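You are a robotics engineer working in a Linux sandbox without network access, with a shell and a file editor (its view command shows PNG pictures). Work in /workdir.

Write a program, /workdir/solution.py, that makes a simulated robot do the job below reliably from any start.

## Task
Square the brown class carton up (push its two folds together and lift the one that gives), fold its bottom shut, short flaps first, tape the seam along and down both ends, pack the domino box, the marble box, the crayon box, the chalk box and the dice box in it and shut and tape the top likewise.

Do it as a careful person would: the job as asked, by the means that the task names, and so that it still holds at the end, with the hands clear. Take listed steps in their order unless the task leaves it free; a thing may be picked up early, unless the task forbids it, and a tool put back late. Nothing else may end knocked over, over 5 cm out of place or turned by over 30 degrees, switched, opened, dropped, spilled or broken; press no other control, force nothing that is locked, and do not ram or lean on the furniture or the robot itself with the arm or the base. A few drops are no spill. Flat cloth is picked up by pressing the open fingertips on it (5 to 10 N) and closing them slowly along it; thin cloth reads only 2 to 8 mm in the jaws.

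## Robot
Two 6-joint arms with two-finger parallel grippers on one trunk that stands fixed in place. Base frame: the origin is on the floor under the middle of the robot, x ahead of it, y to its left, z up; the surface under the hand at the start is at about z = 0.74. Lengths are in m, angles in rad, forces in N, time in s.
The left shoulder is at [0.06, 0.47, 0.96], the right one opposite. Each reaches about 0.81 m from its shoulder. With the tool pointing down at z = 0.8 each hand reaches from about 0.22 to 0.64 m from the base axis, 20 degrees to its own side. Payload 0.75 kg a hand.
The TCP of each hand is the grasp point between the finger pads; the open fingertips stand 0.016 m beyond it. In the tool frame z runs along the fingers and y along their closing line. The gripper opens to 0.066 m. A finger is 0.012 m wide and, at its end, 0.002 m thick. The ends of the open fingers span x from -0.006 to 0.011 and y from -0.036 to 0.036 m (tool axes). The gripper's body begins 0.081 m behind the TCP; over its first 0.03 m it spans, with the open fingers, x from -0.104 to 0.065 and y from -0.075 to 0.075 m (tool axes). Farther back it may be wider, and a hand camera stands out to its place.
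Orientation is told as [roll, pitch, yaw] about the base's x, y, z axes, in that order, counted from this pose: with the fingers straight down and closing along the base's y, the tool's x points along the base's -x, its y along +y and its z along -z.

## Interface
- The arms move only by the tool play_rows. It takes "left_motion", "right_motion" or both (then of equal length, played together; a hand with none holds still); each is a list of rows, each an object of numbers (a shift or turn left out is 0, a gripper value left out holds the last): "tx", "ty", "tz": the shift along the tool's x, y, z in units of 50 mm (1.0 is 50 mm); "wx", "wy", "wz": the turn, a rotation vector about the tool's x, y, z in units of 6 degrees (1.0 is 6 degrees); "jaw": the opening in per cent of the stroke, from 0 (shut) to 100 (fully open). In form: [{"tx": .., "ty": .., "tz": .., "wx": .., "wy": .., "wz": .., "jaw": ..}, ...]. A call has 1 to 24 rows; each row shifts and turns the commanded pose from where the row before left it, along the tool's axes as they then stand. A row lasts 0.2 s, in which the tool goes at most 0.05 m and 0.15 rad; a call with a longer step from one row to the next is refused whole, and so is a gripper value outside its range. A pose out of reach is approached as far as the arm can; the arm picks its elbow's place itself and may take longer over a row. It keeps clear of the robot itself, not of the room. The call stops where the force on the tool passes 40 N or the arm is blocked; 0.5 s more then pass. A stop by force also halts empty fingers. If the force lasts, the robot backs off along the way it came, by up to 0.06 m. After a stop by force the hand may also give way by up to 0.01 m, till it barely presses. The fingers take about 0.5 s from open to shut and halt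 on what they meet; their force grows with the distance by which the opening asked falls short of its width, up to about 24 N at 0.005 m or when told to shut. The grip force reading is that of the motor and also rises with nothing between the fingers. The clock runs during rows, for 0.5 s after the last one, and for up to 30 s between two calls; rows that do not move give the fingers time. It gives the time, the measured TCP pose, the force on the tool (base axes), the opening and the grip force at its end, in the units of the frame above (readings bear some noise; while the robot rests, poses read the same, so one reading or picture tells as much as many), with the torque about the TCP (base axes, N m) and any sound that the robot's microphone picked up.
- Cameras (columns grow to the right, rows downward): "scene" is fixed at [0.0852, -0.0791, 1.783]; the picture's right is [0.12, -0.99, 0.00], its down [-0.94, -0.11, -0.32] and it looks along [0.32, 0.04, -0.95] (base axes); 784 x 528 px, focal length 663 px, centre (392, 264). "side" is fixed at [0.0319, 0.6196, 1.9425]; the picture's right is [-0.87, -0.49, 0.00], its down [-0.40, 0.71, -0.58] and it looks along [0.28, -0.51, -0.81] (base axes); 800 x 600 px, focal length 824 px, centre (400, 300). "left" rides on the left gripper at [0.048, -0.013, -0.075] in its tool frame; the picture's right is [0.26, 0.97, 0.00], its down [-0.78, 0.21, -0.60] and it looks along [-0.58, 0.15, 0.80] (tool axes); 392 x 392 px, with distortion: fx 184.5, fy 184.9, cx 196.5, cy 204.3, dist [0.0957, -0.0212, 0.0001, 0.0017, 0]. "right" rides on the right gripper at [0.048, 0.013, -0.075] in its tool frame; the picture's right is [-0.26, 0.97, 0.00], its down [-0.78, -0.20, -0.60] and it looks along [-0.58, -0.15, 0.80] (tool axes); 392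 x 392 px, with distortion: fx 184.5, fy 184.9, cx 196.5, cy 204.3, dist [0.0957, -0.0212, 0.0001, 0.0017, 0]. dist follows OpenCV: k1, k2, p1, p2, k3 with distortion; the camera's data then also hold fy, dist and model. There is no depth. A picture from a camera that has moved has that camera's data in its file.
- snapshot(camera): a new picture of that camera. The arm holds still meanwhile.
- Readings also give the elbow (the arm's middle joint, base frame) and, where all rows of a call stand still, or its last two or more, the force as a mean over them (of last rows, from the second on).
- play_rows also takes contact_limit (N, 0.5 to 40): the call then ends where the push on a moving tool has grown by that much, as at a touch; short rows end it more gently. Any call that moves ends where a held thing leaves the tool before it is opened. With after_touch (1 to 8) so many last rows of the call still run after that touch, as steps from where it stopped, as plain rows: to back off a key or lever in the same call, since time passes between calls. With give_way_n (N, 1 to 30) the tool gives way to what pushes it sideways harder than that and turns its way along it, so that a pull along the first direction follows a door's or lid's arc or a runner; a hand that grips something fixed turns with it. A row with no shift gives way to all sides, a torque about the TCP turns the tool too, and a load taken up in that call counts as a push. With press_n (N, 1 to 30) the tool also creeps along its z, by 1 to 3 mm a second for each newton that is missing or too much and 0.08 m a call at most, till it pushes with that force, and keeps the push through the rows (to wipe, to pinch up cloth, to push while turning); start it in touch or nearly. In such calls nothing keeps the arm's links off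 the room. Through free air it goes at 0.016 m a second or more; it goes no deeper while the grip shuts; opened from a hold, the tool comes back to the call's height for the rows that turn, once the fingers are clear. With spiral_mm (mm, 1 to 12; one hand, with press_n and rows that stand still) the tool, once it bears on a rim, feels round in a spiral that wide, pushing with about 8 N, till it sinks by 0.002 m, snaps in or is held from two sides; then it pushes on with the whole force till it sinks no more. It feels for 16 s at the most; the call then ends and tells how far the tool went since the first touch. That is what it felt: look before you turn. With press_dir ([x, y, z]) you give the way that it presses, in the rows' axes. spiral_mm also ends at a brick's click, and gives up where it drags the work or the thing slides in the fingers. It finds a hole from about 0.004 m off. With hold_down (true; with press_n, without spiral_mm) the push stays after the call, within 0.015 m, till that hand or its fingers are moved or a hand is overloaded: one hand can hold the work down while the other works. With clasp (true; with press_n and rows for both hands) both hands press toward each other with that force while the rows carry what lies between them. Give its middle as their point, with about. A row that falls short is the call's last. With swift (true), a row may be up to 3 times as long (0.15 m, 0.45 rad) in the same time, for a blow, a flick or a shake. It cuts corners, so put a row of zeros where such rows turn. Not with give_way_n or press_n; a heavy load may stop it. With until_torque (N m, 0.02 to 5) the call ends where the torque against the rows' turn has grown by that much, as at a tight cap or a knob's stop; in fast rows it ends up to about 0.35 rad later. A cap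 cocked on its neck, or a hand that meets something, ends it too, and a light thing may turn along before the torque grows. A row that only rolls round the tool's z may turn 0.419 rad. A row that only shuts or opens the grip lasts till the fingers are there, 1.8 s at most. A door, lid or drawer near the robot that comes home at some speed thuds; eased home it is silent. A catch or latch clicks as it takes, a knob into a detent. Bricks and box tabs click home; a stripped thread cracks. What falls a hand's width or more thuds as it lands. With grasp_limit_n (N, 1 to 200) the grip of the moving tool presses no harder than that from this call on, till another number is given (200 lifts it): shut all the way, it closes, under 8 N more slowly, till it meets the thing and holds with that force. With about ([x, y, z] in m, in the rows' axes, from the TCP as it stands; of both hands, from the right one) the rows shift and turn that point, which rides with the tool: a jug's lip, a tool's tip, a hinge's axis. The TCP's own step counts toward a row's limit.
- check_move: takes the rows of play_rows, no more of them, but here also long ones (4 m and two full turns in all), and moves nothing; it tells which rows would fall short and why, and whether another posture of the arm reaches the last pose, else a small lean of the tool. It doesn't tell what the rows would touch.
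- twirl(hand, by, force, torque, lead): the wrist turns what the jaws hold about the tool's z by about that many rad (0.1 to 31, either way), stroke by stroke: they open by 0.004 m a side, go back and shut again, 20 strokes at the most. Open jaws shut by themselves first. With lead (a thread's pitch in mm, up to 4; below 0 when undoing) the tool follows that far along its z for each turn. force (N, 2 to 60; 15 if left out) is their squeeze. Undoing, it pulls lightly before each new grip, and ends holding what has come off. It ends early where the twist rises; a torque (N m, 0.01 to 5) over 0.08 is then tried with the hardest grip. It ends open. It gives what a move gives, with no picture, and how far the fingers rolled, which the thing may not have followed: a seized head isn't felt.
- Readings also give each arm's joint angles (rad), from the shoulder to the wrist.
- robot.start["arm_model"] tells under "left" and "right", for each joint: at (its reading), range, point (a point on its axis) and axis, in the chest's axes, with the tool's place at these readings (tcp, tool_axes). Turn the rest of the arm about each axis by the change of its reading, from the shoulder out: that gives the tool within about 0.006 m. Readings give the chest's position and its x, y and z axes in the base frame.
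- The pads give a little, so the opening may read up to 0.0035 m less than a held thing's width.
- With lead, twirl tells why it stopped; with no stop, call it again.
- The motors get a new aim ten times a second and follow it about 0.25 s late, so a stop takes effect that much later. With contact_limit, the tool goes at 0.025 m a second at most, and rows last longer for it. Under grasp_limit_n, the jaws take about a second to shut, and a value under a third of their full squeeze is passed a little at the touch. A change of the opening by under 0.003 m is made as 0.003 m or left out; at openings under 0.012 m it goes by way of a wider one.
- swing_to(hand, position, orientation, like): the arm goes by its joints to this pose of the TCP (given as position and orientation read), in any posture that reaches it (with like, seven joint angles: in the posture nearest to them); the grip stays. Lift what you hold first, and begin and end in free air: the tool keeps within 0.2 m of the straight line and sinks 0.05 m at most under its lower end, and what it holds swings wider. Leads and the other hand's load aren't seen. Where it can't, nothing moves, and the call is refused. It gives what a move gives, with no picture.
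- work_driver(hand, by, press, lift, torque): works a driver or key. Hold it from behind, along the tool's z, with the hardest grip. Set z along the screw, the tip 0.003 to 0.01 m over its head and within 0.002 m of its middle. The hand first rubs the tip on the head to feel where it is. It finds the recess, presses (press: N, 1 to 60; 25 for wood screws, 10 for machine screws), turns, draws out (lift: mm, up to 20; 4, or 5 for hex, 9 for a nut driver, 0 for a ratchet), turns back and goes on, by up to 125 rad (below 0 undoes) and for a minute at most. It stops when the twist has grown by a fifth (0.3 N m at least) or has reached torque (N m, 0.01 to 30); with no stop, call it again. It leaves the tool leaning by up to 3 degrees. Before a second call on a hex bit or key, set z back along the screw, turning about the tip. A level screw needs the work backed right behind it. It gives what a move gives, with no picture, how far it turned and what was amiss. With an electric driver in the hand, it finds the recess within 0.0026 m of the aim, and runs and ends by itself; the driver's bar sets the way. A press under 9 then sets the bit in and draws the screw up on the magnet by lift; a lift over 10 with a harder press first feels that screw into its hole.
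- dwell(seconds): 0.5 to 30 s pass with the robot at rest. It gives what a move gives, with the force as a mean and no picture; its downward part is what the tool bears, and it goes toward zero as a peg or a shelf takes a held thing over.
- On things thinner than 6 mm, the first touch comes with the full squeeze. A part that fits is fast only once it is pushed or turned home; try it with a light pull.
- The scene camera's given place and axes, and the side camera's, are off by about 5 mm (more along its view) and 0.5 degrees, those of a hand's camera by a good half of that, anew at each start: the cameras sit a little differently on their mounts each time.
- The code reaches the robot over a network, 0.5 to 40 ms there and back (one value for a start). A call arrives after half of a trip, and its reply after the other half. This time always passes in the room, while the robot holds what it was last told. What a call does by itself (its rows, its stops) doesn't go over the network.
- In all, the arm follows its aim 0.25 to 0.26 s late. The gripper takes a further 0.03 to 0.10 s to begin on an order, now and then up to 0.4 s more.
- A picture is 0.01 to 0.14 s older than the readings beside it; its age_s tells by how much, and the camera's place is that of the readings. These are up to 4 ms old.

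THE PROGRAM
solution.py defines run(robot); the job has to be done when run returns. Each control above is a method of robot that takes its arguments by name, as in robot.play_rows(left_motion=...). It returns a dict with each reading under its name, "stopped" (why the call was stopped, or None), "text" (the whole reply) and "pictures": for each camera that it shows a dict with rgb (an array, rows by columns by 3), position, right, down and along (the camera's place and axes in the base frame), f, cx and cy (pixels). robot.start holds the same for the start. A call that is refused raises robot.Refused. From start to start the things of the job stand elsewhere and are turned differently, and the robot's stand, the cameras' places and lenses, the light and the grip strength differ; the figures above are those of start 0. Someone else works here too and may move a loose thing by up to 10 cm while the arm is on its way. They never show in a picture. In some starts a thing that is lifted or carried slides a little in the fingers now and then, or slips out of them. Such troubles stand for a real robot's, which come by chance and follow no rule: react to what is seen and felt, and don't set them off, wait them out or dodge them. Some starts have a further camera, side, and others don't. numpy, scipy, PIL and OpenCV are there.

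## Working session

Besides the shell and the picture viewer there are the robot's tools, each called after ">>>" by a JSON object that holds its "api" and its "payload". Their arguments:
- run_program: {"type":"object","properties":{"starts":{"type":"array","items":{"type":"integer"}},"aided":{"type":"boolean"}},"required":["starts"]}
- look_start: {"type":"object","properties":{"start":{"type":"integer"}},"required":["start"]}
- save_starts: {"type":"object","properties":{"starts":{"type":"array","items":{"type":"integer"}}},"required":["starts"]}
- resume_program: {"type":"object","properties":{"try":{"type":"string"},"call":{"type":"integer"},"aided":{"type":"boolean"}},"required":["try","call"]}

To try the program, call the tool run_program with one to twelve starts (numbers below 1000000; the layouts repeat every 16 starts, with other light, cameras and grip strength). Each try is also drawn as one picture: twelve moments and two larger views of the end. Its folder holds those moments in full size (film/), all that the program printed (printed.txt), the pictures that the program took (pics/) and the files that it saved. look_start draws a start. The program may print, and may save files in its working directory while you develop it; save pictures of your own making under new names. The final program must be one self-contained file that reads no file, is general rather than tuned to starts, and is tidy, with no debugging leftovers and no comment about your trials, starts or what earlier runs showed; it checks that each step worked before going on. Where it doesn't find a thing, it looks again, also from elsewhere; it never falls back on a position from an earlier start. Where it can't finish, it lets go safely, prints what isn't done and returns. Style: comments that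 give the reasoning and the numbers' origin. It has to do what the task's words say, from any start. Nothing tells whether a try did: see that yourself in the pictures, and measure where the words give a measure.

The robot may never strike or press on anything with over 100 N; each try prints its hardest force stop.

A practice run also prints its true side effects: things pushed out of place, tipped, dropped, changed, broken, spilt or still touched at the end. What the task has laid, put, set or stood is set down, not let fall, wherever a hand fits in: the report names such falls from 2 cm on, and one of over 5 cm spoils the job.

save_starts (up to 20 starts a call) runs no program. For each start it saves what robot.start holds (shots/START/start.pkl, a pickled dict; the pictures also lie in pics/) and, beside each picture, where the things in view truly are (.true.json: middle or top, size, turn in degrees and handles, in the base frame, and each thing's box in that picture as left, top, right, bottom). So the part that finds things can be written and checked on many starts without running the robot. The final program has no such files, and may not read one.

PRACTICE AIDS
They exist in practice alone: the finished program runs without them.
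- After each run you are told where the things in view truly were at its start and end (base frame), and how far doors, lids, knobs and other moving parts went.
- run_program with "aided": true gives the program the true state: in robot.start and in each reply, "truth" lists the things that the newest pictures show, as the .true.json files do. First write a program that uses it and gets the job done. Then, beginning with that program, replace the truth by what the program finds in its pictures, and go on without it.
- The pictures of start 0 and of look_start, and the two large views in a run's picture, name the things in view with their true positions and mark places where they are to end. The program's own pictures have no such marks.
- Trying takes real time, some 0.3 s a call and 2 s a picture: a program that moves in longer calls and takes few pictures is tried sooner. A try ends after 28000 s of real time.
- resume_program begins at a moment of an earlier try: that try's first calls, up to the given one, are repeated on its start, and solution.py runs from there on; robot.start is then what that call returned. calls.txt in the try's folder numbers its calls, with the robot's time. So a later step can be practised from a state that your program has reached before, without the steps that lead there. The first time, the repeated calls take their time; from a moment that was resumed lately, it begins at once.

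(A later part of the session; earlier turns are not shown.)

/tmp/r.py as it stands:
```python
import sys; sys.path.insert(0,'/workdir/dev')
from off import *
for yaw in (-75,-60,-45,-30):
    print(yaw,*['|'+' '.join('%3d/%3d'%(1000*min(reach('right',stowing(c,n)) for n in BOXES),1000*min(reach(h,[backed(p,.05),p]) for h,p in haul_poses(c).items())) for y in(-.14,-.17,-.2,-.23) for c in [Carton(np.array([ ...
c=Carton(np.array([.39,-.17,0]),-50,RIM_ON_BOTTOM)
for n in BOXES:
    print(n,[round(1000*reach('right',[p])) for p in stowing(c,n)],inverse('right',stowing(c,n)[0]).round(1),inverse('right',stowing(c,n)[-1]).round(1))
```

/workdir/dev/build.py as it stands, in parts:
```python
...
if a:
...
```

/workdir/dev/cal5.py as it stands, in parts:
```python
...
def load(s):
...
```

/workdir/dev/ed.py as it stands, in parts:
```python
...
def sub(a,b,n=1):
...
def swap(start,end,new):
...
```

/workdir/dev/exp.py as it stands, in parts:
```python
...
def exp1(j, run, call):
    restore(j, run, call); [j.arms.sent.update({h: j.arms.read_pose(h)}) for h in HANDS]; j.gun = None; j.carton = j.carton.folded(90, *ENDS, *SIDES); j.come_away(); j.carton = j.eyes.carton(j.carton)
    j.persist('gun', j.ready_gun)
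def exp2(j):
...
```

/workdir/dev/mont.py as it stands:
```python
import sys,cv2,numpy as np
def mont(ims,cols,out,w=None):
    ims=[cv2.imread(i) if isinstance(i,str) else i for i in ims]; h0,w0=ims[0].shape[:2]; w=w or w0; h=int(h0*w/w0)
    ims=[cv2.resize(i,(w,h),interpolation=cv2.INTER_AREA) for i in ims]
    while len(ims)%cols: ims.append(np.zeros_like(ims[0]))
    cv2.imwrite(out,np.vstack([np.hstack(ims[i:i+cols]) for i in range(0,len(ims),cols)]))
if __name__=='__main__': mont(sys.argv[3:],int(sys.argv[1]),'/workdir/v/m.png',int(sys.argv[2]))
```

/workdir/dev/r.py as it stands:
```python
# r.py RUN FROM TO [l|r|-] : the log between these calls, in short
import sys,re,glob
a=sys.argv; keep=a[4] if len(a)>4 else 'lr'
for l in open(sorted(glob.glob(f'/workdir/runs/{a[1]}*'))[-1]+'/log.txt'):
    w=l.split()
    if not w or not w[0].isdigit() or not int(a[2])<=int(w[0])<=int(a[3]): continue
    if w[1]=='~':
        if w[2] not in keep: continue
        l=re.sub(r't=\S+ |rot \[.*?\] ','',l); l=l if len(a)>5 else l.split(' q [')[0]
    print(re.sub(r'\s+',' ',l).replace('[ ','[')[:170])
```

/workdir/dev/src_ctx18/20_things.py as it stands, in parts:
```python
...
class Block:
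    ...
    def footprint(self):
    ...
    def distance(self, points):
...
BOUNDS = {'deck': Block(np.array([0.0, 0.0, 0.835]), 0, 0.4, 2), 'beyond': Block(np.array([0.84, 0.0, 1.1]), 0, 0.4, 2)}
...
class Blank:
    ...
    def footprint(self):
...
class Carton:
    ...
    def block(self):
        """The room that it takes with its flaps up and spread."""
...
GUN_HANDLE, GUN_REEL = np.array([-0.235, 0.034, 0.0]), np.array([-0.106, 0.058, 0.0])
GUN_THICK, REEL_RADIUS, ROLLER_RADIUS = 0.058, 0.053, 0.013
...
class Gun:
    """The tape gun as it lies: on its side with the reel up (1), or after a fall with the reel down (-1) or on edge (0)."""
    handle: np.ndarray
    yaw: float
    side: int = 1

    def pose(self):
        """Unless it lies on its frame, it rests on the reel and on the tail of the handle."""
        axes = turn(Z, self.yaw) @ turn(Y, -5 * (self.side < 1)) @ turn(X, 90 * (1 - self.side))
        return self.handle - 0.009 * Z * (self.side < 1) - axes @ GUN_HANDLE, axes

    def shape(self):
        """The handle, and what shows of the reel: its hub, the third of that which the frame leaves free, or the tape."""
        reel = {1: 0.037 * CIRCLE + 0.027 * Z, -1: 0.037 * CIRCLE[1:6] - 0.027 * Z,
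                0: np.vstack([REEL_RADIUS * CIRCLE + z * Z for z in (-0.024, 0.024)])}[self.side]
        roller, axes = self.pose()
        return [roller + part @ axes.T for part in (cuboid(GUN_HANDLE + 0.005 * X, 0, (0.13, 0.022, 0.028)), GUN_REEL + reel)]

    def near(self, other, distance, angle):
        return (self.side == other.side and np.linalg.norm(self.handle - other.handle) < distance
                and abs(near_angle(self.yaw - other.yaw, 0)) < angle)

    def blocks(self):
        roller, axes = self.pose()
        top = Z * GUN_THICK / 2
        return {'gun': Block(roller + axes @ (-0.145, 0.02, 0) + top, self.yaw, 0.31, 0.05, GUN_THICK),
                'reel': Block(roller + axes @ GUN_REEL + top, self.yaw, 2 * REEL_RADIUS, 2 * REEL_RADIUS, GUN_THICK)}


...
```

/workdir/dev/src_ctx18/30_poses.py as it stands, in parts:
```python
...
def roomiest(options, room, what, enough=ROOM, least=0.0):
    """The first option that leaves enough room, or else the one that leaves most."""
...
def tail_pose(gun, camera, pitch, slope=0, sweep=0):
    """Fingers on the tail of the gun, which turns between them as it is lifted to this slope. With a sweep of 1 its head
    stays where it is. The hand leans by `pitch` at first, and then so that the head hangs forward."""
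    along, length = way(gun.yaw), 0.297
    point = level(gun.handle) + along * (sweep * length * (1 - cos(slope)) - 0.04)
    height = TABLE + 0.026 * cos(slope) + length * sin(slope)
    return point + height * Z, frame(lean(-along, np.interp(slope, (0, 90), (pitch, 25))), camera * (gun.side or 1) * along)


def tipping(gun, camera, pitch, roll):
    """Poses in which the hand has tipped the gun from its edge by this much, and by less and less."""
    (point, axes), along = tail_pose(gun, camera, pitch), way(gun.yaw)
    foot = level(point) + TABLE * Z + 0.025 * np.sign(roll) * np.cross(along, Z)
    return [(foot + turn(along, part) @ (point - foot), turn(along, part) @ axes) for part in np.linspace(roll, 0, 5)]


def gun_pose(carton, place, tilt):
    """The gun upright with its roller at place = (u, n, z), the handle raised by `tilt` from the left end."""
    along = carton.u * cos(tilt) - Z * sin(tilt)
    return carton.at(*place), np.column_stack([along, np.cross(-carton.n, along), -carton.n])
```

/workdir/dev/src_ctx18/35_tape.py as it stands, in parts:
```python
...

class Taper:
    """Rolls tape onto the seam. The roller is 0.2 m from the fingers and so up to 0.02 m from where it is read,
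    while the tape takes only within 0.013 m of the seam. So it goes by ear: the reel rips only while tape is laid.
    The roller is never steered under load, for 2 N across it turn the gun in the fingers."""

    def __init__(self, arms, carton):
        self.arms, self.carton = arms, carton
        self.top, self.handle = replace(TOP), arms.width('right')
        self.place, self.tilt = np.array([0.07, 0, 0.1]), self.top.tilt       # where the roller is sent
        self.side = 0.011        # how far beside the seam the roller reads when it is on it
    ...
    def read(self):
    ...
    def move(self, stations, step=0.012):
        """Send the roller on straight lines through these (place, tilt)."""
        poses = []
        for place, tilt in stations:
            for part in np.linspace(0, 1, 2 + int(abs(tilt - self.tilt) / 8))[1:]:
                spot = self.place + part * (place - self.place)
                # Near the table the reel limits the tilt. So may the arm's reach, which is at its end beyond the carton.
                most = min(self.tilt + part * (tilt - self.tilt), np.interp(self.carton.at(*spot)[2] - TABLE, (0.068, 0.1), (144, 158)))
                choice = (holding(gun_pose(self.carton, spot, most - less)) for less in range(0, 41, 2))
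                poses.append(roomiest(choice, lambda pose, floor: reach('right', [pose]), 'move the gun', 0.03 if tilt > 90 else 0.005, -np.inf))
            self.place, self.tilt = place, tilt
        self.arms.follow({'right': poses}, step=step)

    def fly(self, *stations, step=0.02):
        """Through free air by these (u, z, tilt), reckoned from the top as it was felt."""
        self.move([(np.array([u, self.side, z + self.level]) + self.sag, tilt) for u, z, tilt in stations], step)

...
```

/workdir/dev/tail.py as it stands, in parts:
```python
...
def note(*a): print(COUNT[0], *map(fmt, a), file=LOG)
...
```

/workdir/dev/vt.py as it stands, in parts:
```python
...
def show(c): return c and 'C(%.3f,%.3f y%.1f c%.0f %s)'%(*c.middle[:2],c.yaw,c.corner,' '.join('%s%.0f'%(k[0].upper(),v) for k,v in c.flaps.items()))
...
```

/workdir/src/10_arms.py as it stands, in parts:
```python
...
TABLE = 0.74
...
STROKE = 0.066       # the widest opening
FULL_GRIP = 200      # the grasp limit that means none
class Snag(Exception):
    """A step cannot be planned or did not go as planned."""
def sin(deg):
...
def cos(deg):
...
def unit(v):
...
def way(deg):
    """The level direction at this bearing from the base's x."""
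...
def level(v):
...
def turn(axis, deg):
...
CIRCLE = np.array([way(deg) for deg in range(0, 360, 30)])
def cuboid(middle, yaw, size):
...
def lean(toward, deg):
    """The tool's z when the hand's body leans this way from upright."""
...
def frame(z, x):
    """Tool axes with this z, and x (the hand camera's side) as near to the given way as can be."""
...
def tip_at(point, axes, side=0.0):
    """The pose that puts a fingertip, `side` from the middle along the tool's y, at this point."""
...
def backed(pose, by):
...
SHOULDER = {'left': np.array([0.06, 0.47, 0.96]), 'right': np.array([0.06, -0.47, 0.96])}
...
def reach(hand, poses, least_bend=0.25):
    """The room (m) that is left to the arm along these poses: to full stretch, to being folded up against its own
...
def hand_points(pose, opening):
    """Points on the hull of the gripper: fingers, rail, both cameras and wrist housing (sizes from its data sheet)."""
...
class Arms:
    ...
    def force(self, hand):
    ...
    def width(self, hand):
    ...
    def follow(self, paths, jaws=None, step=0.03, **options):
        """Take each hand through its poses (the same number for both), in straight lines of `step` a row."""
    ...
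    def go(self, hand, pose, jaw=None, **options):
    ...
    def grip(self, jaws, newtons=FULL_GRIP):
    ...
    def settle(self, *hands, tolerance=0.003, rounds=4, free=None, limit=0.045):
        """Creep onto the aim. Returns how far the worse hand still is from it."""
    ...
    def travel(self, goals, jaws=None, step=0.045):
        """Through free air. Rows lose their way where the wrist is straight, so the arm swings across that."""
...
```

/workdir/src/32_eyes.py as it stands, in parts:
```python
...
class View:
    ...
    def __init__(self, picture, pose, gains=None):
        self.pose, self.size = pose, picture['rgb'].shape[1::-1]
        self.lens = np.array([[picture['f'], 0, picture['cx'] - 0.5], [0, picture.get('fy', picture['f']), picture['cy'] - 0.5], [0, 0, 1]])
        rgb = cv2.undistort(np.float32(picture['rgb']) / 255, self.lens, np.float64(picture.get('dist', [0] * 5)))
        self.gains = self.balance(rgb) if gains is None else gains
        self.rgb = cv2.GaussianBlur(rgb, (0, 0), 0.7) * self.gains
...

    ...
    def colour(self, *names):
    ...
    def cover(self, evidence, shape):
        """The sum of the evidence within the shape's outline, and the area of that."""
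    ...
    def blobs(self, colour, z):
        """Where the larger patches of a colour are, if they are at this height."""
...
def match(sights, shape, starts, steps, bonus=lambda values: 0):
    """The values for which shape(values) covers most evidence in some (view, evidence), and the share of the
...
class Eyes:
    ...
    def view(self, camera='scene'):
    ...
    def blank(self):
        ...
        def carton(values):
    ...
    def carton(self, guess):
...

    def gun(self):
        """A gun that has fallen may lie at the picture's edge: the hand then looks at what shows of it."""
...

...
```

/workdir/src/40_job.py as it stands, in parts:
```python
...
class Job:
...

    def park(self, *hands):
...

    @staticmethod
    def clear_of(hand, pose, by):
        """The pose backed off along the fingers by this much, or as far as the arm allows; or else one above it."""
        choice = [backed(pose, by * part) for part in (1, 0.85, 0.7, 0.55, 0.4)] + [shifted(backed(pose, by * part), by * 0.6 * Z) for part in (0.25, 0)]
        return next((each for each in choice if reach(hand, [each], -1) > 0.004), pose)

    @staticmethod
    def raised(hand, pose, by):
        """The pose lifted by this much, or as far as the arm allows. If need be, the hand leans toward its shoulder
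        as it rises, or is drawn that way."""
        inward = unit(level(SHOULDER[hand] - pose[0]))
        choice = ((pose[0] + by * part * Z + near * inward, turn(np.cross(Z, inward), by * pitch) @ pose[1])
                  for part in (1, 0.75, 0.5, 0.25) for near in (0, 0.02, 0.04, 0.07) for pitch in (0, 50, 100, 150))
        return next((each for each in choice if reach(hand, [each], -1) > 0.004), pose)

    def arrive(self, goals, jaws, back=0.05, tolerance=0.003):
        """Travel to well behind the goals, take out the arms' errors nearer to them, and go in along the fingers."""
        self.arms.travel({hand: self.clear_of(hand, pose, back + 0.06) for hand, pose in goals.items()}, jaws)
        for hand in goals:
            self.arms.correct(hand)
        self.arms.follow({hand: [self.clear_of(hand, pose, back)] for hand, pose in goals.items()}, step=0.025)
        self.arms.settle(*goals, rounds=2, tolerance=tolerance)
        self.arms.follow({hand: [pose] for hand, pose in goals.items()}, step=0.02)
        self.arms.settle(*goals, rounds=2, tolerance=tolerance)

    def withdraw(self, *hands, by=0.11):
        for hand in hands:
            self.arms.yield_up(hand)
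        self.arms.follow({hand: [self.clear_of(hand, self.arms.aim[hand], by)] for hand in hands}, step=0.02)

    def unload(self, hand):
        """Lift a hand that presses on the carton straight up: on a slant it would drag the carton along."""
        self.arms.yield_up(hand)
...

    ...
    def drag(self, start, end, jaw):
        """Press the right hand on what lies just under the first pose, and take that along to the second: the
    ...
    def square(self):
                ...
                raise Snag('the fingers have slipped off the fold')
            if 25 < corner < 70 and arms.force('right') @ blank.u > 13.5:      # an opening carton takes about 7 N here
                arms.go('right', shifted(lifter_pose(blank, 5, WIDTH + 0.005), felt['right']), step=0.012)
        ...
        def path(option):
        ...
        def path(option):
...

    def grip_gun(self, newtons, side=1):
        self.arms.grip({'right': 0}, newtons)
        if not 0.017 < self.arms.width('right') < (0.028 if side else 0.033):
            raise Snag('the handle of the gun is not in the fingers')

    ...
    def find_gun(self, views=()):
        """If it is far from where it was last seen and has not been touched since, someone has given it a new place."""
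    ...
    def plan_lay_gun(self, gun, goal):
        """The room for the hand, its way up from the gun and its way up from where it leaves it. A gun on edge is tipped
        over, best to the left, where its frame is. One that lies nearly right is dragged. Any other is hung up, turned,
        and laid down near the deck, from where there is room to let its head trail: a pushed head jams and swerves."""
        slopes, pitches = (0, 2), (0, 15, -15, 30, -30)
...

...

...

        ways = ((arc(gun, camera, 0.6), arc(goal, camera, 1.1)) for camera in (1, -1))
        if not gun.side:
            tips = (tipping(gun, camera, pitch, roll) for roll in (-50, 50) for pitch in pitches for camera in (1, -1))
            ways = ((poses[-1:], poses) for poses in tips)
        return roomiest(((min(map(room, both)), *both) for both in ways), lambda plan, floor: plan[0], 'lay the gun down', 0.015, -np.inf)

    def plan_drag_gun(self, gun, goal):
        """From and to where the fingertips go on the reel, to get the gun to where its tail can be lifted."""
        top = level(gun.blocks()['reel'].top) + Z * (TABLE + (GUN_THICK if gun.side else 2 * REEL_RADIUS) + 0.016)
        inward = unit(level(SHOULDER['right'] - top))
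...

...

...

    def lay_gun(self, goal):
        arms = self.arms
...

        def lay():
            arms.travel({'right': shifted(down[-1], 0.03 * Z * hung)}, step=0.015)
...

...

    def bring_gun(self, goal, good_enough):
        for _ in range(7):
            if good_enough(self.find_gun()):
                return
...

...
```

```bash
cd /workdir; python3 - <<'E'
import glob,re,numpy as np
num=lambda s:[float(x) for x in re.findall(r'-?\d+\.?\d*',s)]
for d in sorted(glob.glob('runs/11[578]_*')):
    L=open(d+'/log.txt').read().split('#### step 2 ')[0].split('\n')
    for i,l in enumerate(L):
        w=l.split()
        if len(w)<2: continue
        if w[1]=='blank': b=num(l)[1:4]
        if w[1]=='push' and not any(' push ' in x or 'again' in x for x in L[i+1:i+4]):
            u=np.array([np.cos(np.radians(b[2])),np.sin(np.radians(b[2]))]); R=[];c=None
            for x in L[i+1:i+75]:
                if 'SNAG' in x: break
                if ' fit B' in x: c=x.split(' c')[-1][:2]; break
                if '~ r' in x: R.append(num(x))
            if len(R)>20: print(d[5:].ljust(12),'c',c,' '.join('%d/%d/%d'%(np.array(r[14:16])@u,r[16],r[7]) for r in R[9:20]))
E
grep -n "^LENGTH\|^WALL\|^FLAP\|WIDTH =" src/20_things.py; sed -n 1,60p src/20_things.py | grep -n "BOUNDS" -A8 | head -30
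```

```text
115_start20  c 38 5/5/-15 5/7/-18 5/1/-16 7/1/-18 5/0/-19 4/-2/-19 3/-1/-20 3/-1/-19 2/0/-18 4/-1/-20 1/0/-20
115_start24  c 52 8/6/-13 8/8/-14 6/7/-16 13/3/-12 13/4/-14 6/-2/-13 5/-1/-16 3/0/-16 4/-1/-16 3/-1/-16 2/0/-16
115_start26  c 48 7/7/-19 5/6/-20 7/2/-18 7/0/-15 6/0/-18 4/-2/-17 4/-2/-18 2/0/-17 2/0/-16 2/-1/-19 0/0/-24
115_start27  c 41 7/6/-15 5/6/-16 6/3/-15 8/0/-15 4/-1/-18 3/-1/-19 2/-2/-19 2/-1/-18 3/-1/-18 5/1/-19 2/0/-19
115_start29  c 47 7/4/-22 5/5/-26 5/0/-25 6/-1/-29 4/-1/-28 5/-1/-28 3/-1/-29 2/-1/-29 3/-1/-30 3/-1/-29 3/-1/-30
115_start30  c 57 5/4/-15 6/6/-17 8/0/-16 10/2/-17 7/0/-21 7/-1/-20 6/-1/-21 4/-1/-22 4/-1/-21 3/-1/-21 3/0/-21
117_start19  c 50 8/7/-13 7/9/-18 10/5/-17 10/2/-15 6/-1/-16 7/-2/-16 5/-1/-16 4/-1/-16 4/-1/-17 4/-2/-17 4/0/-18
117_start21  c 53 6/7/-23 6/7/-25 8/3/-21 8/2/-19 8/3/-22 5/-2/-21 5/-1/-19 2/-1/-19 3/0/-19 2/0/-19 2/-1/-20
117_start24  c 52 7/5/-10 8/9/-14 7/4/-15 10/1/-12 9/4/-15 9/-2/-14 6/0/-15 4/0/-16 3/-1/-15 3/-1/-16 3/0/-16
117_start27  c 45 7/5/-15 6/6/-18 8/2/-18 9/1/-17 6/-1/-19 6/-2/-19 4/-2/-19 4/-1/-19 3/-1/-20 3/-1/-20 3/-1/-21
117_start30  c 45 5/5/-18 4/6/-18 7/0/-17 8/1/-22 5/-1/-20 5/-1/-22 5/-1/-22 3/0/-22 3/1/-23 4/-1/-23 4/0/-22
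118_start31  c 33 7/6/-13 7/8/-17 8/2/-16 11/1/-14 6/0/-16 5/-1/-17 1/0/-17 2/-1/-19 2/-1/-20 2/0/-20 2/-1/-18
118_start31  c 33 4/4/-12 4/1/-11 5/0/-14 5/0/-13 4/0/-14 5/-1/-14 4/-1/-14 2/-1/-16 1/1/-16 2/0/-15 2/-1/-15
118_start32  c 46 6/5/-14 5/5/-16 7/0/-15 8/0/-19 6/-1/-20 4/-1/-19 4/-1/-21 4/-1/-20 4/-1/-20 5/-1/-19 3/0/-20
118_start33  c 45 7/4/-17 5/5/-19 7/0/-16 8/0/-21 6/1/-21 5/-2/-22 4/-1/-23 4/0/-23 4/-1/-23 3/-1/-23 3/0/-23
118_start34  c 51 6/5/-12 6/8/-15 9/4/-14 11/0/-13 6/-1/-17 6/-2/-17 4/0/-17 2/0/-19 3/-1/-19 2/-1/-19 2/-1/-18
118_start36  c 44 6/5/-15 5/6/-16 7/0/-15 6/0/-17 4/-1/-21 3/0/-21 2/-1/-21 3/0/-22 3/-1/-22 3/0/-21 3/0/-21
118_start37  c 39 6/5/-23 5/6/-23 6/3/-21 7/1/-17 7/1/-22 4/-2/-22 2/-2/-21 3/-2/-19 3/0/-21 1/0/-21 1/-1/-23
118_start38  c 45 6/6/-16 4/6/-18 5/1/-16 7/1/-19 4/-1/-20 4/-1/-20 3/-1/-20 4/-1/-20 1/-1/-21 0/0/-22 1/0/-22
5:LENGTH, WIDTH, WALL, FLAP = 0.243, 0.174, 0.101, 0.083
39:BOUNDS = {'deck': Block(np.array([0.0, 0.0, 0.835]), 0, 0.4, 2), 'beyond': Block(np.array([0.84, 0.0, 1.1]), 0, 0.4, 2)}
40-
41-
42-def outline(corners, count=10):
43-    """Points along the edges of a polygon."""
44-    corners = np.asarray(corners)
45-    return np.concatenate(np.linspace(corners, np.roll(corners, 1, axis=0), count, endpoint=False))
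46-
47-
```

```bash
cd /workdir; python3 - <<'E'
exec(open('/workdir/dev/ed.py').read())
sub("if 25 < corner < 70 and arms.force('right') @ blank.u > 13.5:","if 25 < corner < 50 and arms.force('right') @ blank.u > 13.5:")
swap('''    """The tape gun as it lies: on its side''','''    def near(self, other, distance, angle):''','''    """The tape gun as it lies: on its side with the reel up (1), or after a fall with the reel down (-1), or on edge
    with its tail on the table (0) or in the air (2). Its place is that of the handle, at the height of a lying one."""
    handle: np.ndarray
    yaw: float
    side: int = 1
    RESTS = {1: (0, 0), -1: (-5, -0.009), 0: (-5, -0.009), 2: (48, 0.139)}       # how it is pitched, and how far the handle is raised

    def pose(self):
        pitch, rise = self.RESTS[self.side]
        axes = turn(Z, self.yaw) @ turn(Y, pitch) @ turn(X, 90 * (1 - self.side))
        return self.handle + rise * Z - axes @ GUN_HANDLE, axes

    def shape(self):
        """The handle, and what shows of the reel: its hub, the third of that which the frame leaves free, or the tape."""
        tape = np.vstack([REEL_RADIUS * CIRCLE + z * Z for z in (-0.024, 0.024)])
        reel = {1: 0.037 * CIRCLE + 0.027 * Z, -1: 0.037 * CIRCLE[1:6] - 0.027 * Z}.get(self.side, tape)
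        roller, axes = self.pose()
        return [roller + part @ axes.T for part in (cuboid(GUN_HANDLE + 0.005 * X, 0, (0.13, 0.022, 0.028)), GUN_REEL + reel)]

''')
swap("def tipping(gun, camera, pitch, roll):","def gun_pose(carton, place, tilt):",'')
sub("camera * (gun.side or 1) * along)","camera * gun.side * along)")
swap("    @staticmethod\n    def gun_spots(views):","    def gun(self):",'''    @staticmethod
    def gun_spots(views, rise=0):
        """Its handle and hub are blue as the chalk box is, but it is on the right."""
        spots = (spot for view in views for spot in view.blobs('chalk', TABLE + GUN_THICK / 2 + rise))
        return [spot for spot in spots if 0.15 < spot[0] < 0.85 and -0.95 < spot[1] < -0.28]

    def gun_in(self, views, near=None):
        sights = [(view, view.colour('chalk') - view.colour('table', 'card')) for view in views]

        def fit(side):
            """The gun, and the shares of its handle and its reel that show."""
            def gun(values):
                return Gun(level(values) + Z * (TABLE + GUN_THICK / 2), values[2], side)

            starts = [(*(spot - back * way(yaw))[:2], yaw) for spot in self.gun_spots(views, Gun.RESTS[side][1])
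                      for yaw in range(-180, 180, 15) for back in (0, 0.13)] + ([(*near.handle[:2], near.yaw)] if near else [])
            reels = [(view, view.colour('chalk' if abs(side) == 1 else 'tape') - view.colour('table')) for view in views]
            values, share = match(sights, lambda v: gun(v).shape()[:1], starts, (0.01, 0.01, 6),
                                  lambda v: sum(view.cover(evidence, gun(v).shape()[1:])[0] for view, evidence in reels))
            if not share:
                return None, 0, 0
            return gun(values), share, max(np.divide(*view.cover(evidence > 0, gun(values).shape()[1:])) for view, evidence in reels)

        for sides in (1,), (-1,), (0, 2):
            found, handle, reel = max(map(fit, sides), key=lambda each: each[1] + each[2])
            note('gun', found, handle, reel)
            # Unless the gun lies on its frame, that hides half of the handle from above, and three quarters on a slant.
            if reel > 0.3 and handle > (0.6 if sides == (1,) else 0.2 if len(views) > 1 and reel > 0.8 else 0.42):
                return found
        return None

''')
sub('''    def grip_gun(self, newtons, side=1):
        self.arms.grip({'right': 0}, newtons)
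        if not 0.017 < self.arms.width('right') < (0.028 if side else 0.033):
''','''    def grip_gun(self, newtons):
        self.arms.grip({'right': 0}, newtons)
        if not has_gun(self.arms):
''')
sub('''class Taper:
''','''def has_gun(arms):
    """The handle is 22 mm across where it is held, and 28 mm the other way."""
    return 0.017 < arms.width('right') < 0.0275


class Taper:
''')
sub('''        self.arms.follow({'right': poses}, step=step)

    def fly(''','''        self.arms.follow({'right': poses}, step=step)
        if not has_gun(self.arms):
            raise Snag('the gun has slipped in the fingers')

    def fly(''')
sub('''        """The room for the hand, its way up from the gun and its way up from where it leaves it. A gun on edge is tipped
        over, best to the left, where its frame is. One that lies nearly right is dragged. Any other is hung up, turned,
        and laid down near the deck, from where there is room to let its head trail: a pushed head jams and swerves."""''','''        """The room for the hand, its way up from the gun and its way up from where it leaves it. A gun that lies nearly
        right is dragged. Any other is hung up, turned, and laid down near the deck, from where there is room to let
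        its head trail: a pushed head jams and swerves."""''')
sub('''        if not gun.side:
            tips = (tipping(gun, camera, pitch, roll) for roll in (-50, 50) for pitch in pitches for camera in (1, -1))
            ways = ((poses[-1:], poses) for poses in tips)
''','')
sub("Z * (TABLE + (GUN_THICK if gun.side else 2 * REEL_RADIUS) + 0.016)","Z * (TABLE + GUN_THICK + 0.016)")
swap("    def lay_gun(self, goal):","        def lay():",'''    def topple_gun(self, gun, goal):
        """A gun on edge would roll away on its reel. A push on the side of that, near its top, lays it flat."""
        top, inward = level(gun.blocks()['reel'].top) + Z * (TABLE + 1.6 * REEL_RADIUS), unit(level(SHOULDER['right'] - gun.handle))
        body = np.vstack([part.footprint() for part in gun.blocks().values()])

        def poses(option):
            toward, near, camera = option
            axes = frame(lean(near * inward - toward, 20 + 12 * near), camera * toward)
            return [tip_at(top + far * toward + height * Z, axes) for far, height in ((-0.065, 0.05), (-0.065, 0), (0.03, 0))]

        def room(option, floor):
            hull = np.vstack([body + 0.07 * option[0], hand_points(poses(option)[1], STROKE / 2)])
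            return min(reach('right', poses(option)), self.carton.block().distance(hull), BOUNDS['deck'].distance(hull))

        ways = sorted((way(gun.yaw + 90), way(gun.yaw - 90)), key=lambda toward: toward @ (gun.handle - goal.handle))
        over, beside, beyond = poses(roomiest(itertools.product(ways, (0, 1, 2), (1, -1)), room, 'lay the gun flat', 0.012))
        self.arms.travel({'right': self.raised('right', over, 0.12)}, {'right': 50})
        self.arms.follow({'right': [over, beside]})
        self.arms.settle('right', rounds=2)
        self.arms.go('right', beyond, step=0.008)
        self.arms.go('right', self.raised('right', beside, 0.15))
        self.park('right')

    def lay_gun(self, goal):
        arms, gun, self.gun = self.arms, self.gun, None
        if abs(gun.side) != 1:
            return self.topple_gun(gun, goal)
        room, up, down = self.plan_lay_gun(gun, goal)
        if room < 0.003:
            return self.drag(*self.plan_drag_gun(gun, goal), 50)
        hung = len(up) > 2
        self.arrive({'right': up[0]}, {'right': 100})
        self.grip_gun(15 if hung else FULL_GRIP)       # enough for its weight, and little enough to let it swing

''')
E
python3 dev/build.py 118_start36 15 -s "exp1(j,'118_start36',1122)"; ls runs | grep -E "^10[5-9]|^11[0-4]" | tr '\n' ' '; head -3 runs/107_start15/log.txt | cut -c1-200
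```

```text
resume 118_start36 call 1024
105_start0 105_start10 105_start11 105_start12 105_start13 105_start14 105_start15 105_start3 105_start4 105_start5 105_start9 106_start15 107_start15 108_start15 109_start15 110_start0 110_start10 110_start11 110_start14 110_start15 110_start17 110_start3 110_start4 110_start5 110_start8 111_start17 111_start18 111_start22 111_start23 111_start25 111_start28 111_start3 111_start5 112_start3 113_start3 114_start23 243 #### step 0 exp1(j,'105_start15',533) t=902
534     ~ r t=902.3 at [ 0.377 -0.507  0.978] miss [-1  0  2] rot [0 0 0] bias [0 0 0] F [0 0 2] w 0.0000 q [ 0.3 -0.3  2.4 -1.   0.9 -1.5]
535     ~ r t=903.2 at [ 0.377 -0.507  0.977] miss [-1  0  3] rot [0 0 0] bias [0 0 0] F [0 0 0] w 0.0121 q [ 0.3 -0.3  2.4 -1.   0.9 -1.5]
```

>>> {"api": "resume_program", "payload": {"try": "118_start36", "call": 1122, "aided": true}}

```text
start 36: the program ran to its end; ended at 2605 s after 335 calls; force stops 0; side effects: none; picture: runs/119_start36/film.png
truly, at the start (base frame, m): domino box middle [0.551, 0.311, 0.767], turned 123.0 degrees; brown class carton inside top [0.389, -0.131, 0.828], turned -82.0 degrees; marble box middle [0.641, 0.21, 0.768], turned 116.0 degrees; crayon box middle [0.493, 0.126, 0.763], turned 118.0 degrees; chalk box middle [0.465, 0.26, 0.762], turned 125.0 degrees; dice box middle [0.566, 0.171, 0.765], turned 122.0 degrees; brown class carton left bottom flap middle [0.339, -0.102, 0.749], turned to 0.0 degrees (shut 90.0, open 0.0); brown class carton front bottom flap middle [0.34, -0.137, 0.742], turned to 0.0 degrees (shut 90.0, open 0.0); brown class carton left wall middle [0.428, -0.089, 0.749], turned to 2.0 degrees (shut 90.0, open 0.0); brown class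 carton back bottom flap middle [0.364, -0.306, 0.752], turned to 0.0 degrees (shut 90.0, open 0.0); brown class carton left top flap middle [0.517, -0.077, 0.749], turned to 0.0 degrees (shut 90.0, open 0.0); brown class carton front top flap middle [0.526, -0.111, 0.742], turned to 0.0 degrees (shut 90.0, open 0.0); brown class carton back wall middle [0.457, -0.292, 0.752], turned to 178.0 degrees (shut 90.0, open 0.0); brown class carton right bottom flap middle [0.373, -0.34, 0.745], turned to -0.0 degrees (shut 90.0, open 0.0); brown class carton right wall middle [0.462, -0.327, 0.745], turned to 2.0 degrees (shut 90.0, open 0.0)
truly, at the end (base frame, m): brown class carton middle [0.426, -0.097, 0.792], turned -46.0 degrees; domino box middle [0.43, -0.167, 0.765], turned -47.0 degrees; brown class carton inside top [0.364, -0.157, 0.748], turned -46.0 degrees; marble box middle [0.384, -0.239, 0.766], turned -46.0 degrees; crayon box middle [0.295, -0.153, 0.761], turned 134.0 degrees; chalk box middle [0.352, -0.09, 0.76], turned 133.0 degrees; dice box middle [0.3, -0.153, 0.791], turned 134.0 degrees; blue tape gun middle [0.492, -0.496, 0.789], turned -171.0 degrees
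truly, parts that move: brown class carton left bottom flap turns from 90 (shut) to 0 (open) degrees: 0 at the start, -3.2 to 126 on the way, 89.7 at the end; brown class carton front bottom flap turns from 90 (shut) to 0 (open) degrees: 0 at the start, -26.7 to 90.3 on the way, 90 at the end; brown class carton left wall turns from 90 (shut) to 0 (open) degrees: 2 at the start, 2 to 135 on the way, 88.6 at the end; brown class carton back bottom flap turns from 90 (shut) to 0 (open) degrees: 0 at the start, -28.2 to 90.3 on the way, 90 at the end; brown class carton left top flap turns from 90 (shut) to 0 (open) degrees: 0 at the start, -1.4 to 108.5 on the way, 90 at the end; brown class carton front top flap turns from 90 (shut) to 0 (open) degrees: 0 at the start, -22 to 90.3 on the way, 90.2 at the end; brown class carton back wall turns from 90 (shut) to 0 (open) degrees: 178 at the start, 45 to 178 on the way, 91.4 at the end; brown class carton right bottom flap turns from 90 (shut) to 0 (open) degrees: -0 at the start, -2.5 to 117.3 on the way, 89.7 at the end
Trying to gun: the gun does not lie right.
Trying to gun: the gun does not lie right.
Trying to gun: the gun does not lie right.
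Trying to gun: the gun does not lie right.
Trying to gun: the gun does not lie right.
Trying to gun: the gun does not lie right.
```

```bash
cd /workdir; grep -v "~" runs/119_start36/log.txt | grep "lay gun" | sed 's/Gun(handle=array//g; s/np.float64//g' | cut -c1-75 | head -12; python3 dev/r.py 119 1133 1150 r; S=runs/119_start36/shots; python3 dev/mont.py 3 520 $(ls $S/*scene.jpg | head -3)
```

```text
1133 lay gun ([ 0.719, -0.453,  0.769]), yaw=(-183.0), side=0) ([ 0.417, -0
1140 lay gun ([ 0.722, -0.494,  0.769]), yaw=(-168.0), side=0) ([ 0.417, -0
1147 lay gun ([ 0.71 , -0.465,  0.769]), yaw=(179.25), side=0) ([ 0.417, -0
1154 lay gun ([ 0.718, -0.504,  0.769]), yaw=(-165.0), side=0) ([ 0.417, -0
1161 lay gun ([ 0.705, -0.474,  0.769]), yaw=(-178.5), side=0) ([ 0.417, -0
1168 lay gun ([ 0.713, -0.516,  0.769]), yaw=(-165.0), side=0) ([ 0.417, -0
1175 lay gun ([ 0.7  , -0.485,  0.769]), yaw=(-177.0), side=0) ([ 0.417, -0
1184 lay gun ([ 0.708, -0.525,  0.769]), yaw=(-162.0), side=0) ([ 0.417, -0
1191 lay gun ([ 0.696, -0.494,  0.769]), yaw=(-173.625), side=0) ([ 0.417, 
1198 lay gun ([ 0.69 , -0.463,  0.769]), yaw=(-185.25), side=0) ([ 0.417, -
1206 lay gun ([ 0.69 , -0.504,  0.769]), yaw=(-170.25), side=0) ([ 0.417, -
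1214 lay gun ([ 0.685, -0.474,  0.769]), yaw=(177.0), side=0) ([ 0.417, -0.
1133 fit C(0.364,-0.154 y-45.4 c90 L90 R90 N90 F90) 0.994 0.014 
1133 gun Gun(handle=array([0.738, -0.448, 0.769]), yaw=np.float64(171.0), side=1) 0.668 0.000 
1133 gun Gun(handle=array([0.729, -0.454, 0.769]), yaw=np.float64(-171.0), side=-1) 0.685 0.000 
1133 gun Gun(handle=array([0.719, -0.453, 0.769]), yaw=np.float64(-183.0), side=0) 0.699 0.450 
1133 lay gun Gun(handle=array([0.719, -0.453, 0.769]), yaw=np.float64(-183.0), side=0) Gun(handle=array([0.417, -0.519, 0.769]), yaw=np.float64(8.625), side=1) 
1134 ~ r at [0.595 -0.373 1.013] miss [2 -3 -3] bias [0 0 0] F [-3 0 -1] w 0.0331
1135 ~ r at [0.6 -0.374 0.848] miss [-3 -2 -8] bias [0 0 0] F [0 0 1] w 0.0331
1136 ~ r at [0.598 -0.374 0.84 ] miss [-1 -2 0] bias [-2 -2 -7] F [-2 0 0] w 0.0331
1137 ~ r at [0.589 -0.467 0.822] miss [2 -4 17] bias [-2 -2 -7] F [6 2 -1] w 0.0328
1138 ~ r at [0.594 -0.378 0.976] miss [2 1 14] bias [-2 -2 -7] F [5 1 2] w 0.0331
1139 ~ r at [0.221 -0.623 1.119] miss [-1 3 1] bias [0 0 0] F [1 -3 2] w 0.0661
1140 gun Gun(handle=array([0.727, -0.488, 0.769]), yaw=np.float64(-159.0), side=1) 0.734 0.000 
1140 gun Gun(handle=array([0.729, -0.5 , 0.769]), yaw=np.float64(-144.0), side=-1) 0.750 0.000 
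1140 gun Gun(handle=array([0.722, -0.494, 0.769]), yaw=np.float64(-168.0), side=0) 0.674 0.357 
1140 lay gun Gun(handle=array([0.722, -0.494, 0.769]), yaw=np.float64(-168.0), side=0) Gun(handle=array([0.417, -0.519, 0.769]), yaw=np.float64(8.625), side=1) 
1141 ~ r at [0.602 -0.589 1.008] miss [4 -2 0] bias [0 0 0] F [-2 0 0] w 0.0331
1142 ~ r at [0.609 -0.591 0.845] miss [-3 0 -6] bias [0 0 0] F [1 0 1] w 0.0331
1143 ~ r at [0.606 -0.59 0.839] miss [0 -1 0] bias [-3 0 -5] F [0 0 1] w 0.0331
1144 ~ r at [0.583 -0.5 0.824] miss [4 2 14] bias [-3 0 -5] F [3 -3 -1] w 0.0328
1145 ~ r at [0.602 -0.59 0.984] miss [4 0 5] bias [-3 0 -5] F [-3 1 -1] w 0.0331
1146 ~ r at [0.221 -0.622 1.117] miss [-1 2 3] bias [0 0 0] F [1 -1 1] w 0.0661
1147 gun Gun(handle=array([0.727, -0.46 , 0.769]), yaw=np.float64(-175.5), side=1) 0.712 0.000 
1147 gun Gun(handle=array([0.723, -0.468, 0.769]), yaw=np.float64(-159.0), side=-1) 0.738 0.000 
1147 gun Gun(handle=array([0.71 , -0.465, 0.769]), yaw=np.float64(179.25), side=0) 0.664 0.381 
1147 lay gun Gun(handle=array([0.71 , -0.465, 0.769]), yaw=np.float64(179.25), side=0) Gun(handle=array([0.417, -0.519, 0.769]), yaw=np.float64(8.625), side=1) 
1148 ~ r at [0.584 -0.391 1.013] miss [1 -2 -3] bias [0 0 0] F [-5 -1 -2] w 0.0331
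1149 ~ r at [0.588 -0.39 0.847] miss [-3 -2 -7] bias [0 0 0] F [0 0 -1] w 0.0331
1150 ~ r at [0.586 -0.393 0.84 ] miss [-1 0 0] bias [-2 -2 -6] F [-2 -1 1] w 0.0331
```

View /workdir/v/m.png

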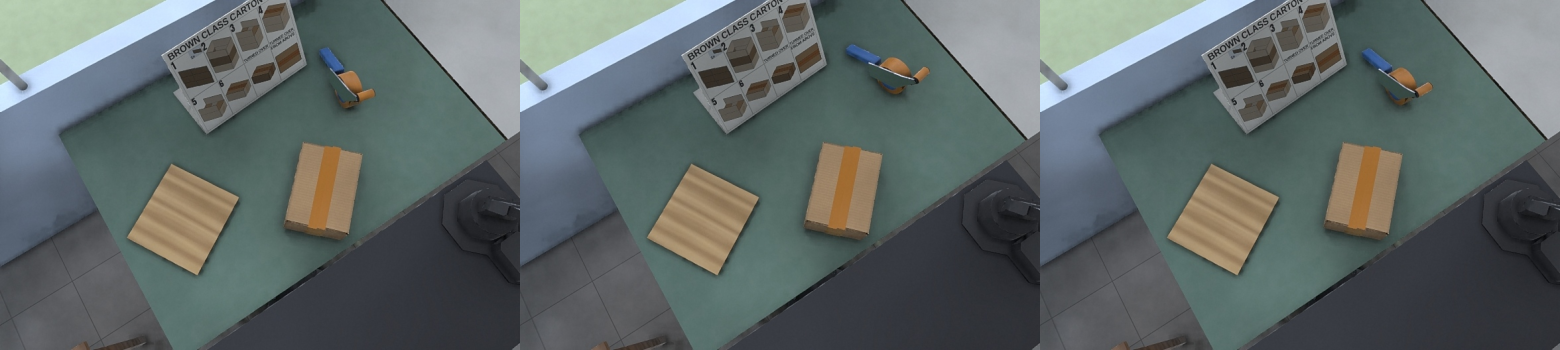

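```bash
cd /workdir; python3 - <<'E'
exec(open('/workdir/dev/ed.py').read())
swap("    def topple_gun(self, gun, goal):","    def lay_gun(self, goal):",'''    def plan_topple_gun(self, gun, goal):
        """From and to where the fingertips go on the reel of a gun on edge, to lay it flat. A mere push would slide it.
        They bear near the far side, and toward the end that is down, so as not to rock it."""
        top = level(gun.blocks()['reel'].top) + Z * (TABLE + 2 * REEL_RADIUS + 0.016) + way(gun.yaw) * (0.012 if gun.side else -0.008)
        inward, body = unit(level(SHOULDER['right'] - top)), np.vstack([part.footprint() for part in gun.blocks().values()])

        def poses(option):
            toward, pitch, camera = option
            return [tip_at(top + far * toward, frame(lean(inward, pitch), camera * toward)) for far in (0.008, 0.095)]

        def room(option, floor):
            (start, end), fallen = poses(option), body + 0.07 * option[0]
            return min(reach('right', [backed(start, 0.05), start, end]), self.carton.block().distance(fallen), BOUNDS['deck'].distance(fallen))

        ways = sorted((way(gun.yaw + 90), way(gun.yaw - 90)), key=lambda toward: toward @ (gun.handle - goal.handle))
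        return poses(roomiest(itertools.product(ways, (5, 20, 35), (1, -1)), room, 'lay the gun flat', 0.012))

''')
sub("return self.topple_gun(gun, goal)","return self.drag(*self.plan_topple_gun(gun, goal), 30)")
sub('''        j.persist''','''        j.persist''',0) if False else None
E
sed -i "s/    j.persist('gun', j.ready_gun)/    j.ready_gun()/" dev/exp.py; python3 dev/build.py 118_start36 15 -s "exp1(j,'118_start36',1122)"
```

```text
resume 118_start36 call 1024
```

>>> {"api": "resume_program", "payload": {"try": "118_start36", "call": 1122, "aided": true}}

```text
start 36: the program ran to its end; ended at 2096 s after 141 calls; force stops 0; side effects: none; picture: runs/120_start36/film.png
truly, at the start (base frame, m): domino box middle [0.551, 0.311, 0.767], turned 123.0 degrees; brown class carton inside top [0.389, -0.131, 0.828], turned -82.0 degrees; marble box middle [0.641, 0.21, 0.768], turned 116.0 degrees; crayon box middle [0.493, 0.126, 0.763], turned 118.0 degrees; chalk box middle [0.465, 0.26, 0.762], turned 125.0 degrees; dice box middle [0.566, 0.171, 0.765], turned 122.0 degrees; brown class carton left bottom flap middle [0.339, -0.102, 0.749], turned to 0.0 degrees (shut 90.0, open 0.0); brown class carton front bottom flap middle [0.34, -0.137, 0.742], turned to 0.0 degrees (shut 90.0, open 0.0); brown class carton left wall middle [0.428, -0.089, 0.749], turned to 2.0 degrees (shut 90.0, open 0.0); brown class carton back bottom flap middle [0.364, -0.306, 0.752], turned to 0.0 degrees (shut 90.0, open 0.0); brown class carton left top flap middle [0.517, -0.077, 0.749], turned to 0.0 degrees (shut 90.0, open 0.0); brown class carton front top flap middle [0.526, -0.111, 0.742], turned to 0.0 degrees (shut 90.0, open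 0.0); brown class carton back wall middle [0.457, -0.292, 0.752], turned to 178.0 degrees (shut 90.0, open 0.0); brown class carton right bottom flap middle [0.373, -0.34, 0.745], turned to -0.0 degrees (shut 90.0, open 0.0); brown class carton right wall middle [0.462, -0.327, 0.745], turned to 2.0 degrees (shut 90.0, open 0.0)
truly, at the end (base frame, m): brown class carton middle [0.423, -0.092, 0.792], turned -47.0 degrees; blue tape gun middle [0.37, -0.512, 0.769], turned 8.0 degrees
truly, parts that move: brown class carton left bottom flap turns from 90 (shut) to 0 (open) degrees: 0 at the start, 0 to 0 on the way, 0 at the end; brown class carton front bottom flap turns from 90 (shut) to 0 (open) degrees: 0 at the start, 0 to 0 on the way, 0 at the end; brown class carton left wall turns from 90 (shut) to 0 (open) degrees: 2 at the start, 2 to 88.6 on the way, 88.6 at the end; brown class carton back bottom flap turns from 90 (shut) to 0 (open) degrees: 0 at the start, 0 to 0 on the way, 0 at the end; brown class carton left top flap turns from 90 (shut) to 0 (open) degrees: 0 at the start, 0 to 90 on the way, 90 at the end; brown class carton front top flap turns from 90 (shut) to 0 (open) degrees: 0 at the start, 0 to 90.3 on the way, 90.3 at the end; brown class carton back wall turns from 90 (shut) to 0 (open) degrees: 178 at the start, 91.4 to 178 on the way, 91.4 at the end; brown class carton right bottom flap turns from 90 (shut) to 0 (open) degrees: -0 at the start, -0 to -0 on the way, -0 at the end
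failed 0 Snag('the gun does not lie right')
```

```bash
cd /workdir; cat > dev/lays.sh <<'E'
grep -E "lay gun|pressed|FAILED|SNAG|#### end" runs/$1*/log.txt | sed 's/Gun(handle=array//g; s/np.float64//g' | cut -c1-${2:-75} | head -24
E
chmod +x dev/lays.sh; dev/lays.sh 120
```

```text
1133 lay gun ([ 0.681, -0.468,  0.769]), yaw=(166.5), side=0) ([ 0.417, -0.
1145 pressed [-0.    -0.    -0.018] [-1.1  0.5 11.6]
1151 lay gun ([ 0.683, -0.467,  0.769]), yaw=(164.25), side=0) ([ 0.417, -0
1165 pressed [-0.    -0.    -0.019] [ 0.2 -1.  11.7]
1171 lay gun ([ 0.683, -0.467,  0.769]), yaw=(165.0), side=0) ([ 0.417, -0.
1185 pressed [-0.    -0.    -0.019] [-1.3 -0.8 12.7]
1191 lay gun ([ 0.683, -0.467,  0.769]), yaw=(165.0), side=0) ([ 0.417, -0.
1204 pressed [-0.    -0.    -0.018] [-1.5 -0.9 12.1]
1210 lay gun ([ 0.687, -0.465,  0.769]), yaw=(165.0), side=0) ([ 0.417, -0.
1224 pressed [-0.   -0.   -0.02] [-2.2 -0.3 12.8]
1232 lay gun ([ 0.663, -0.533,  0.769]), yaw=(-182.625), side=-1) ([ 0.417,
1242 pressed [-0.    -0.    -0.011] [-2.8  0.9 13.7]
1248 lay gun ([ 0.52 , -0.521,  0.769]), yaw=(179.25), side=-1) ([ 0.417, -
1263 FAILED Snag('the gun does not lie right') bring_gun:2075 < ready_gun:2
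```

```bash
cd /workdir; python3 dev/r.py 120 1140 1149 r;  python3 dev/r.py 120 1222 1229 r; python3 - <<'E'
import glob,pickle,numpy as np,os
for f in sorted(glob.glob('runs/120_start36/shots/*.pkl')):
    for t in pickle.load(open(f,'rb'))['truth'] or []:
        if t['name']=='blue tape gun': print(os.path.basename(f)[:4],t['centre'],t.get('handles'),t['yaw'],t['tilt'],t['size'])
E
S=runs/120_start36/shots; python3 - <<'E'
import cv2,glob,numpy as np
f=sorted(glob.glob('/workdir/runs/120_start36/shots/*scene.jpg'))
cv2.imwrite('/workdir/v/m.png',np.hstack([cv2.resize(cv2.imread(x)[40:220,430:610],None,fx=2.6,fy=2.6,interpolation=cv2.INTER_CUBIC) for x in (f[0],f[1],f[5])]))
E
```

```text
1140 ~ r at [0.563 -0.447 0.867] miss [-1 -1 -1] bias [4 1 2] F [0 0 0] w 0.0203
1141 ~ r at [0.563 -0.447 0.863] miss [-1 -1 0] bias [4 1 2] F [0 1 1] w 0.0203
1142 ~ r at [0.563 -0.447 0.86 ] miss [-1 -1 0] bias [4 1 2] F [0 0 2] w 0.0203
1143 ~ r at [0.564 -0.447 0.86 ] miss [-2 -1 -3] bias [4 1 2] F [0 0 4] w 0.0203
1144 ~ r at [0.564 -0.448 0.859] miss [-2 0 0] bias [4 1 2] F [0 1 5] w 0.0203
1145 ~ r at [0.565 -0.448 0.858] miss [-3 0 1] bias [4 1 -7] F [-1 0 12] w 0.0203
1145 pressed [-0. -0. -0.018] [-1.1 0.5 11.6] 
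1146 ~ r at [0.555 -0.476 0.85 ] miss [0 0 10] bias [4 1 -7] F [2 0 0] w 0.0203
1147 ~ r at [0.547 -0.505 0.842] miss [2 1 18] bias [4 1 -7] F [3 0 -1] w 0.0203
1148 ~ r at [0.542 -0.534 0.839] miss [0 1 21] bias [6 1 -7] F [3 -1 -2] w 0.0203
1149 ~ r at [0.528 -0.534 0.93 ] miss [6 -1 18] bias [0 0 0] F [1 0 -1] w 0.0203
1222 ~ r at [0.57 -0.444 0.858] miss [-1 2 0] bias [5 0 2] F [0 0 6] w 0.0200
1223 ~ r at [0.572 -0.445 0.858] miss [-3 3 1] bias [5 0 -6] F [-2 -1 9] w 0.0200
1224 ~ r at [0.574 -0.446 0.858] miss [-5 4 0] bias [5 0 -10] F [-2 0 13] w 0.0200
1224 pressed [-0. -0. -0.02] [-2.2 -0.3 12.8] 
1225 ~ r at [0.563 -0.478 0.851] miss [-2 7 7] bias [5 0 -10] F [-2 -1 9] w 0.0203
1226 ~ r at [0.553 -0.495 0.843] miss [1 -4 15] bias [4 6 -10] F [2 0 0] w 0.0200
1227 ~ r at [0.543 -0.523 0.835] miss [3 -4 23] bias [4 3 -10] F [3 0 -1] w 0.0200
1228 ~ r at [0.547 -0.529 0.836] miss [-1 3 23] bias [9 -3 -10] F [3 -1 0] w 0.0200
1229 ~ r at [0.547 -0.528 0.835] miss [0 2 24] bias [8 0 -10] F [4 0 -1] w 0.0200
1248 [0.426, -0.504, 0.767] [[0.519, -0.523, 0.761]] 179.0 176 [0.307, 0.125, 0.058]
```

View /workdir/v/m.png

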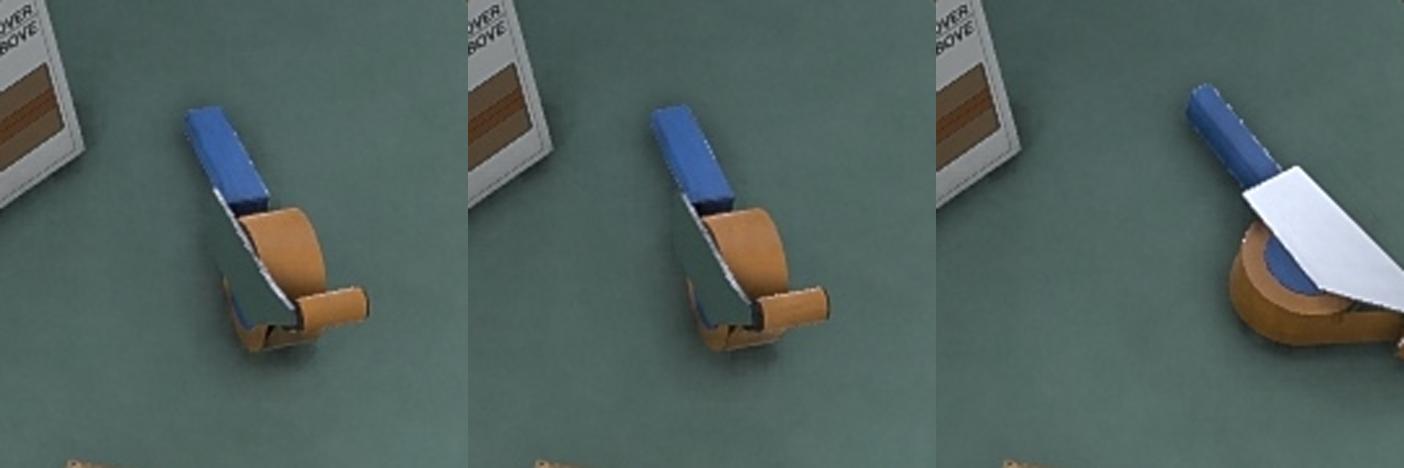

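```bash
cd /workdir; python3 - <<'E'
exec(open('/workdir/dev/ed.py').read())
sub("for far in (0.008, 0.095)]","for far in (-0.006, 0.085)]")
sub("They bear near the far side, and toward the end that is down, so as not to rock it.","They bear toward the end that is down, so as not to rock it.")
sub('''        for _ in range(7):
            if good_enough(self.find_gun()):''','''        for _ in range(10):
            if good_enough(self.find_gun()):''')
E
python3 dev/build.py 118_start36 15 -s "exp1(j,'118_start36',1242)"
```

```text
resume 118_start36 call 1024
```

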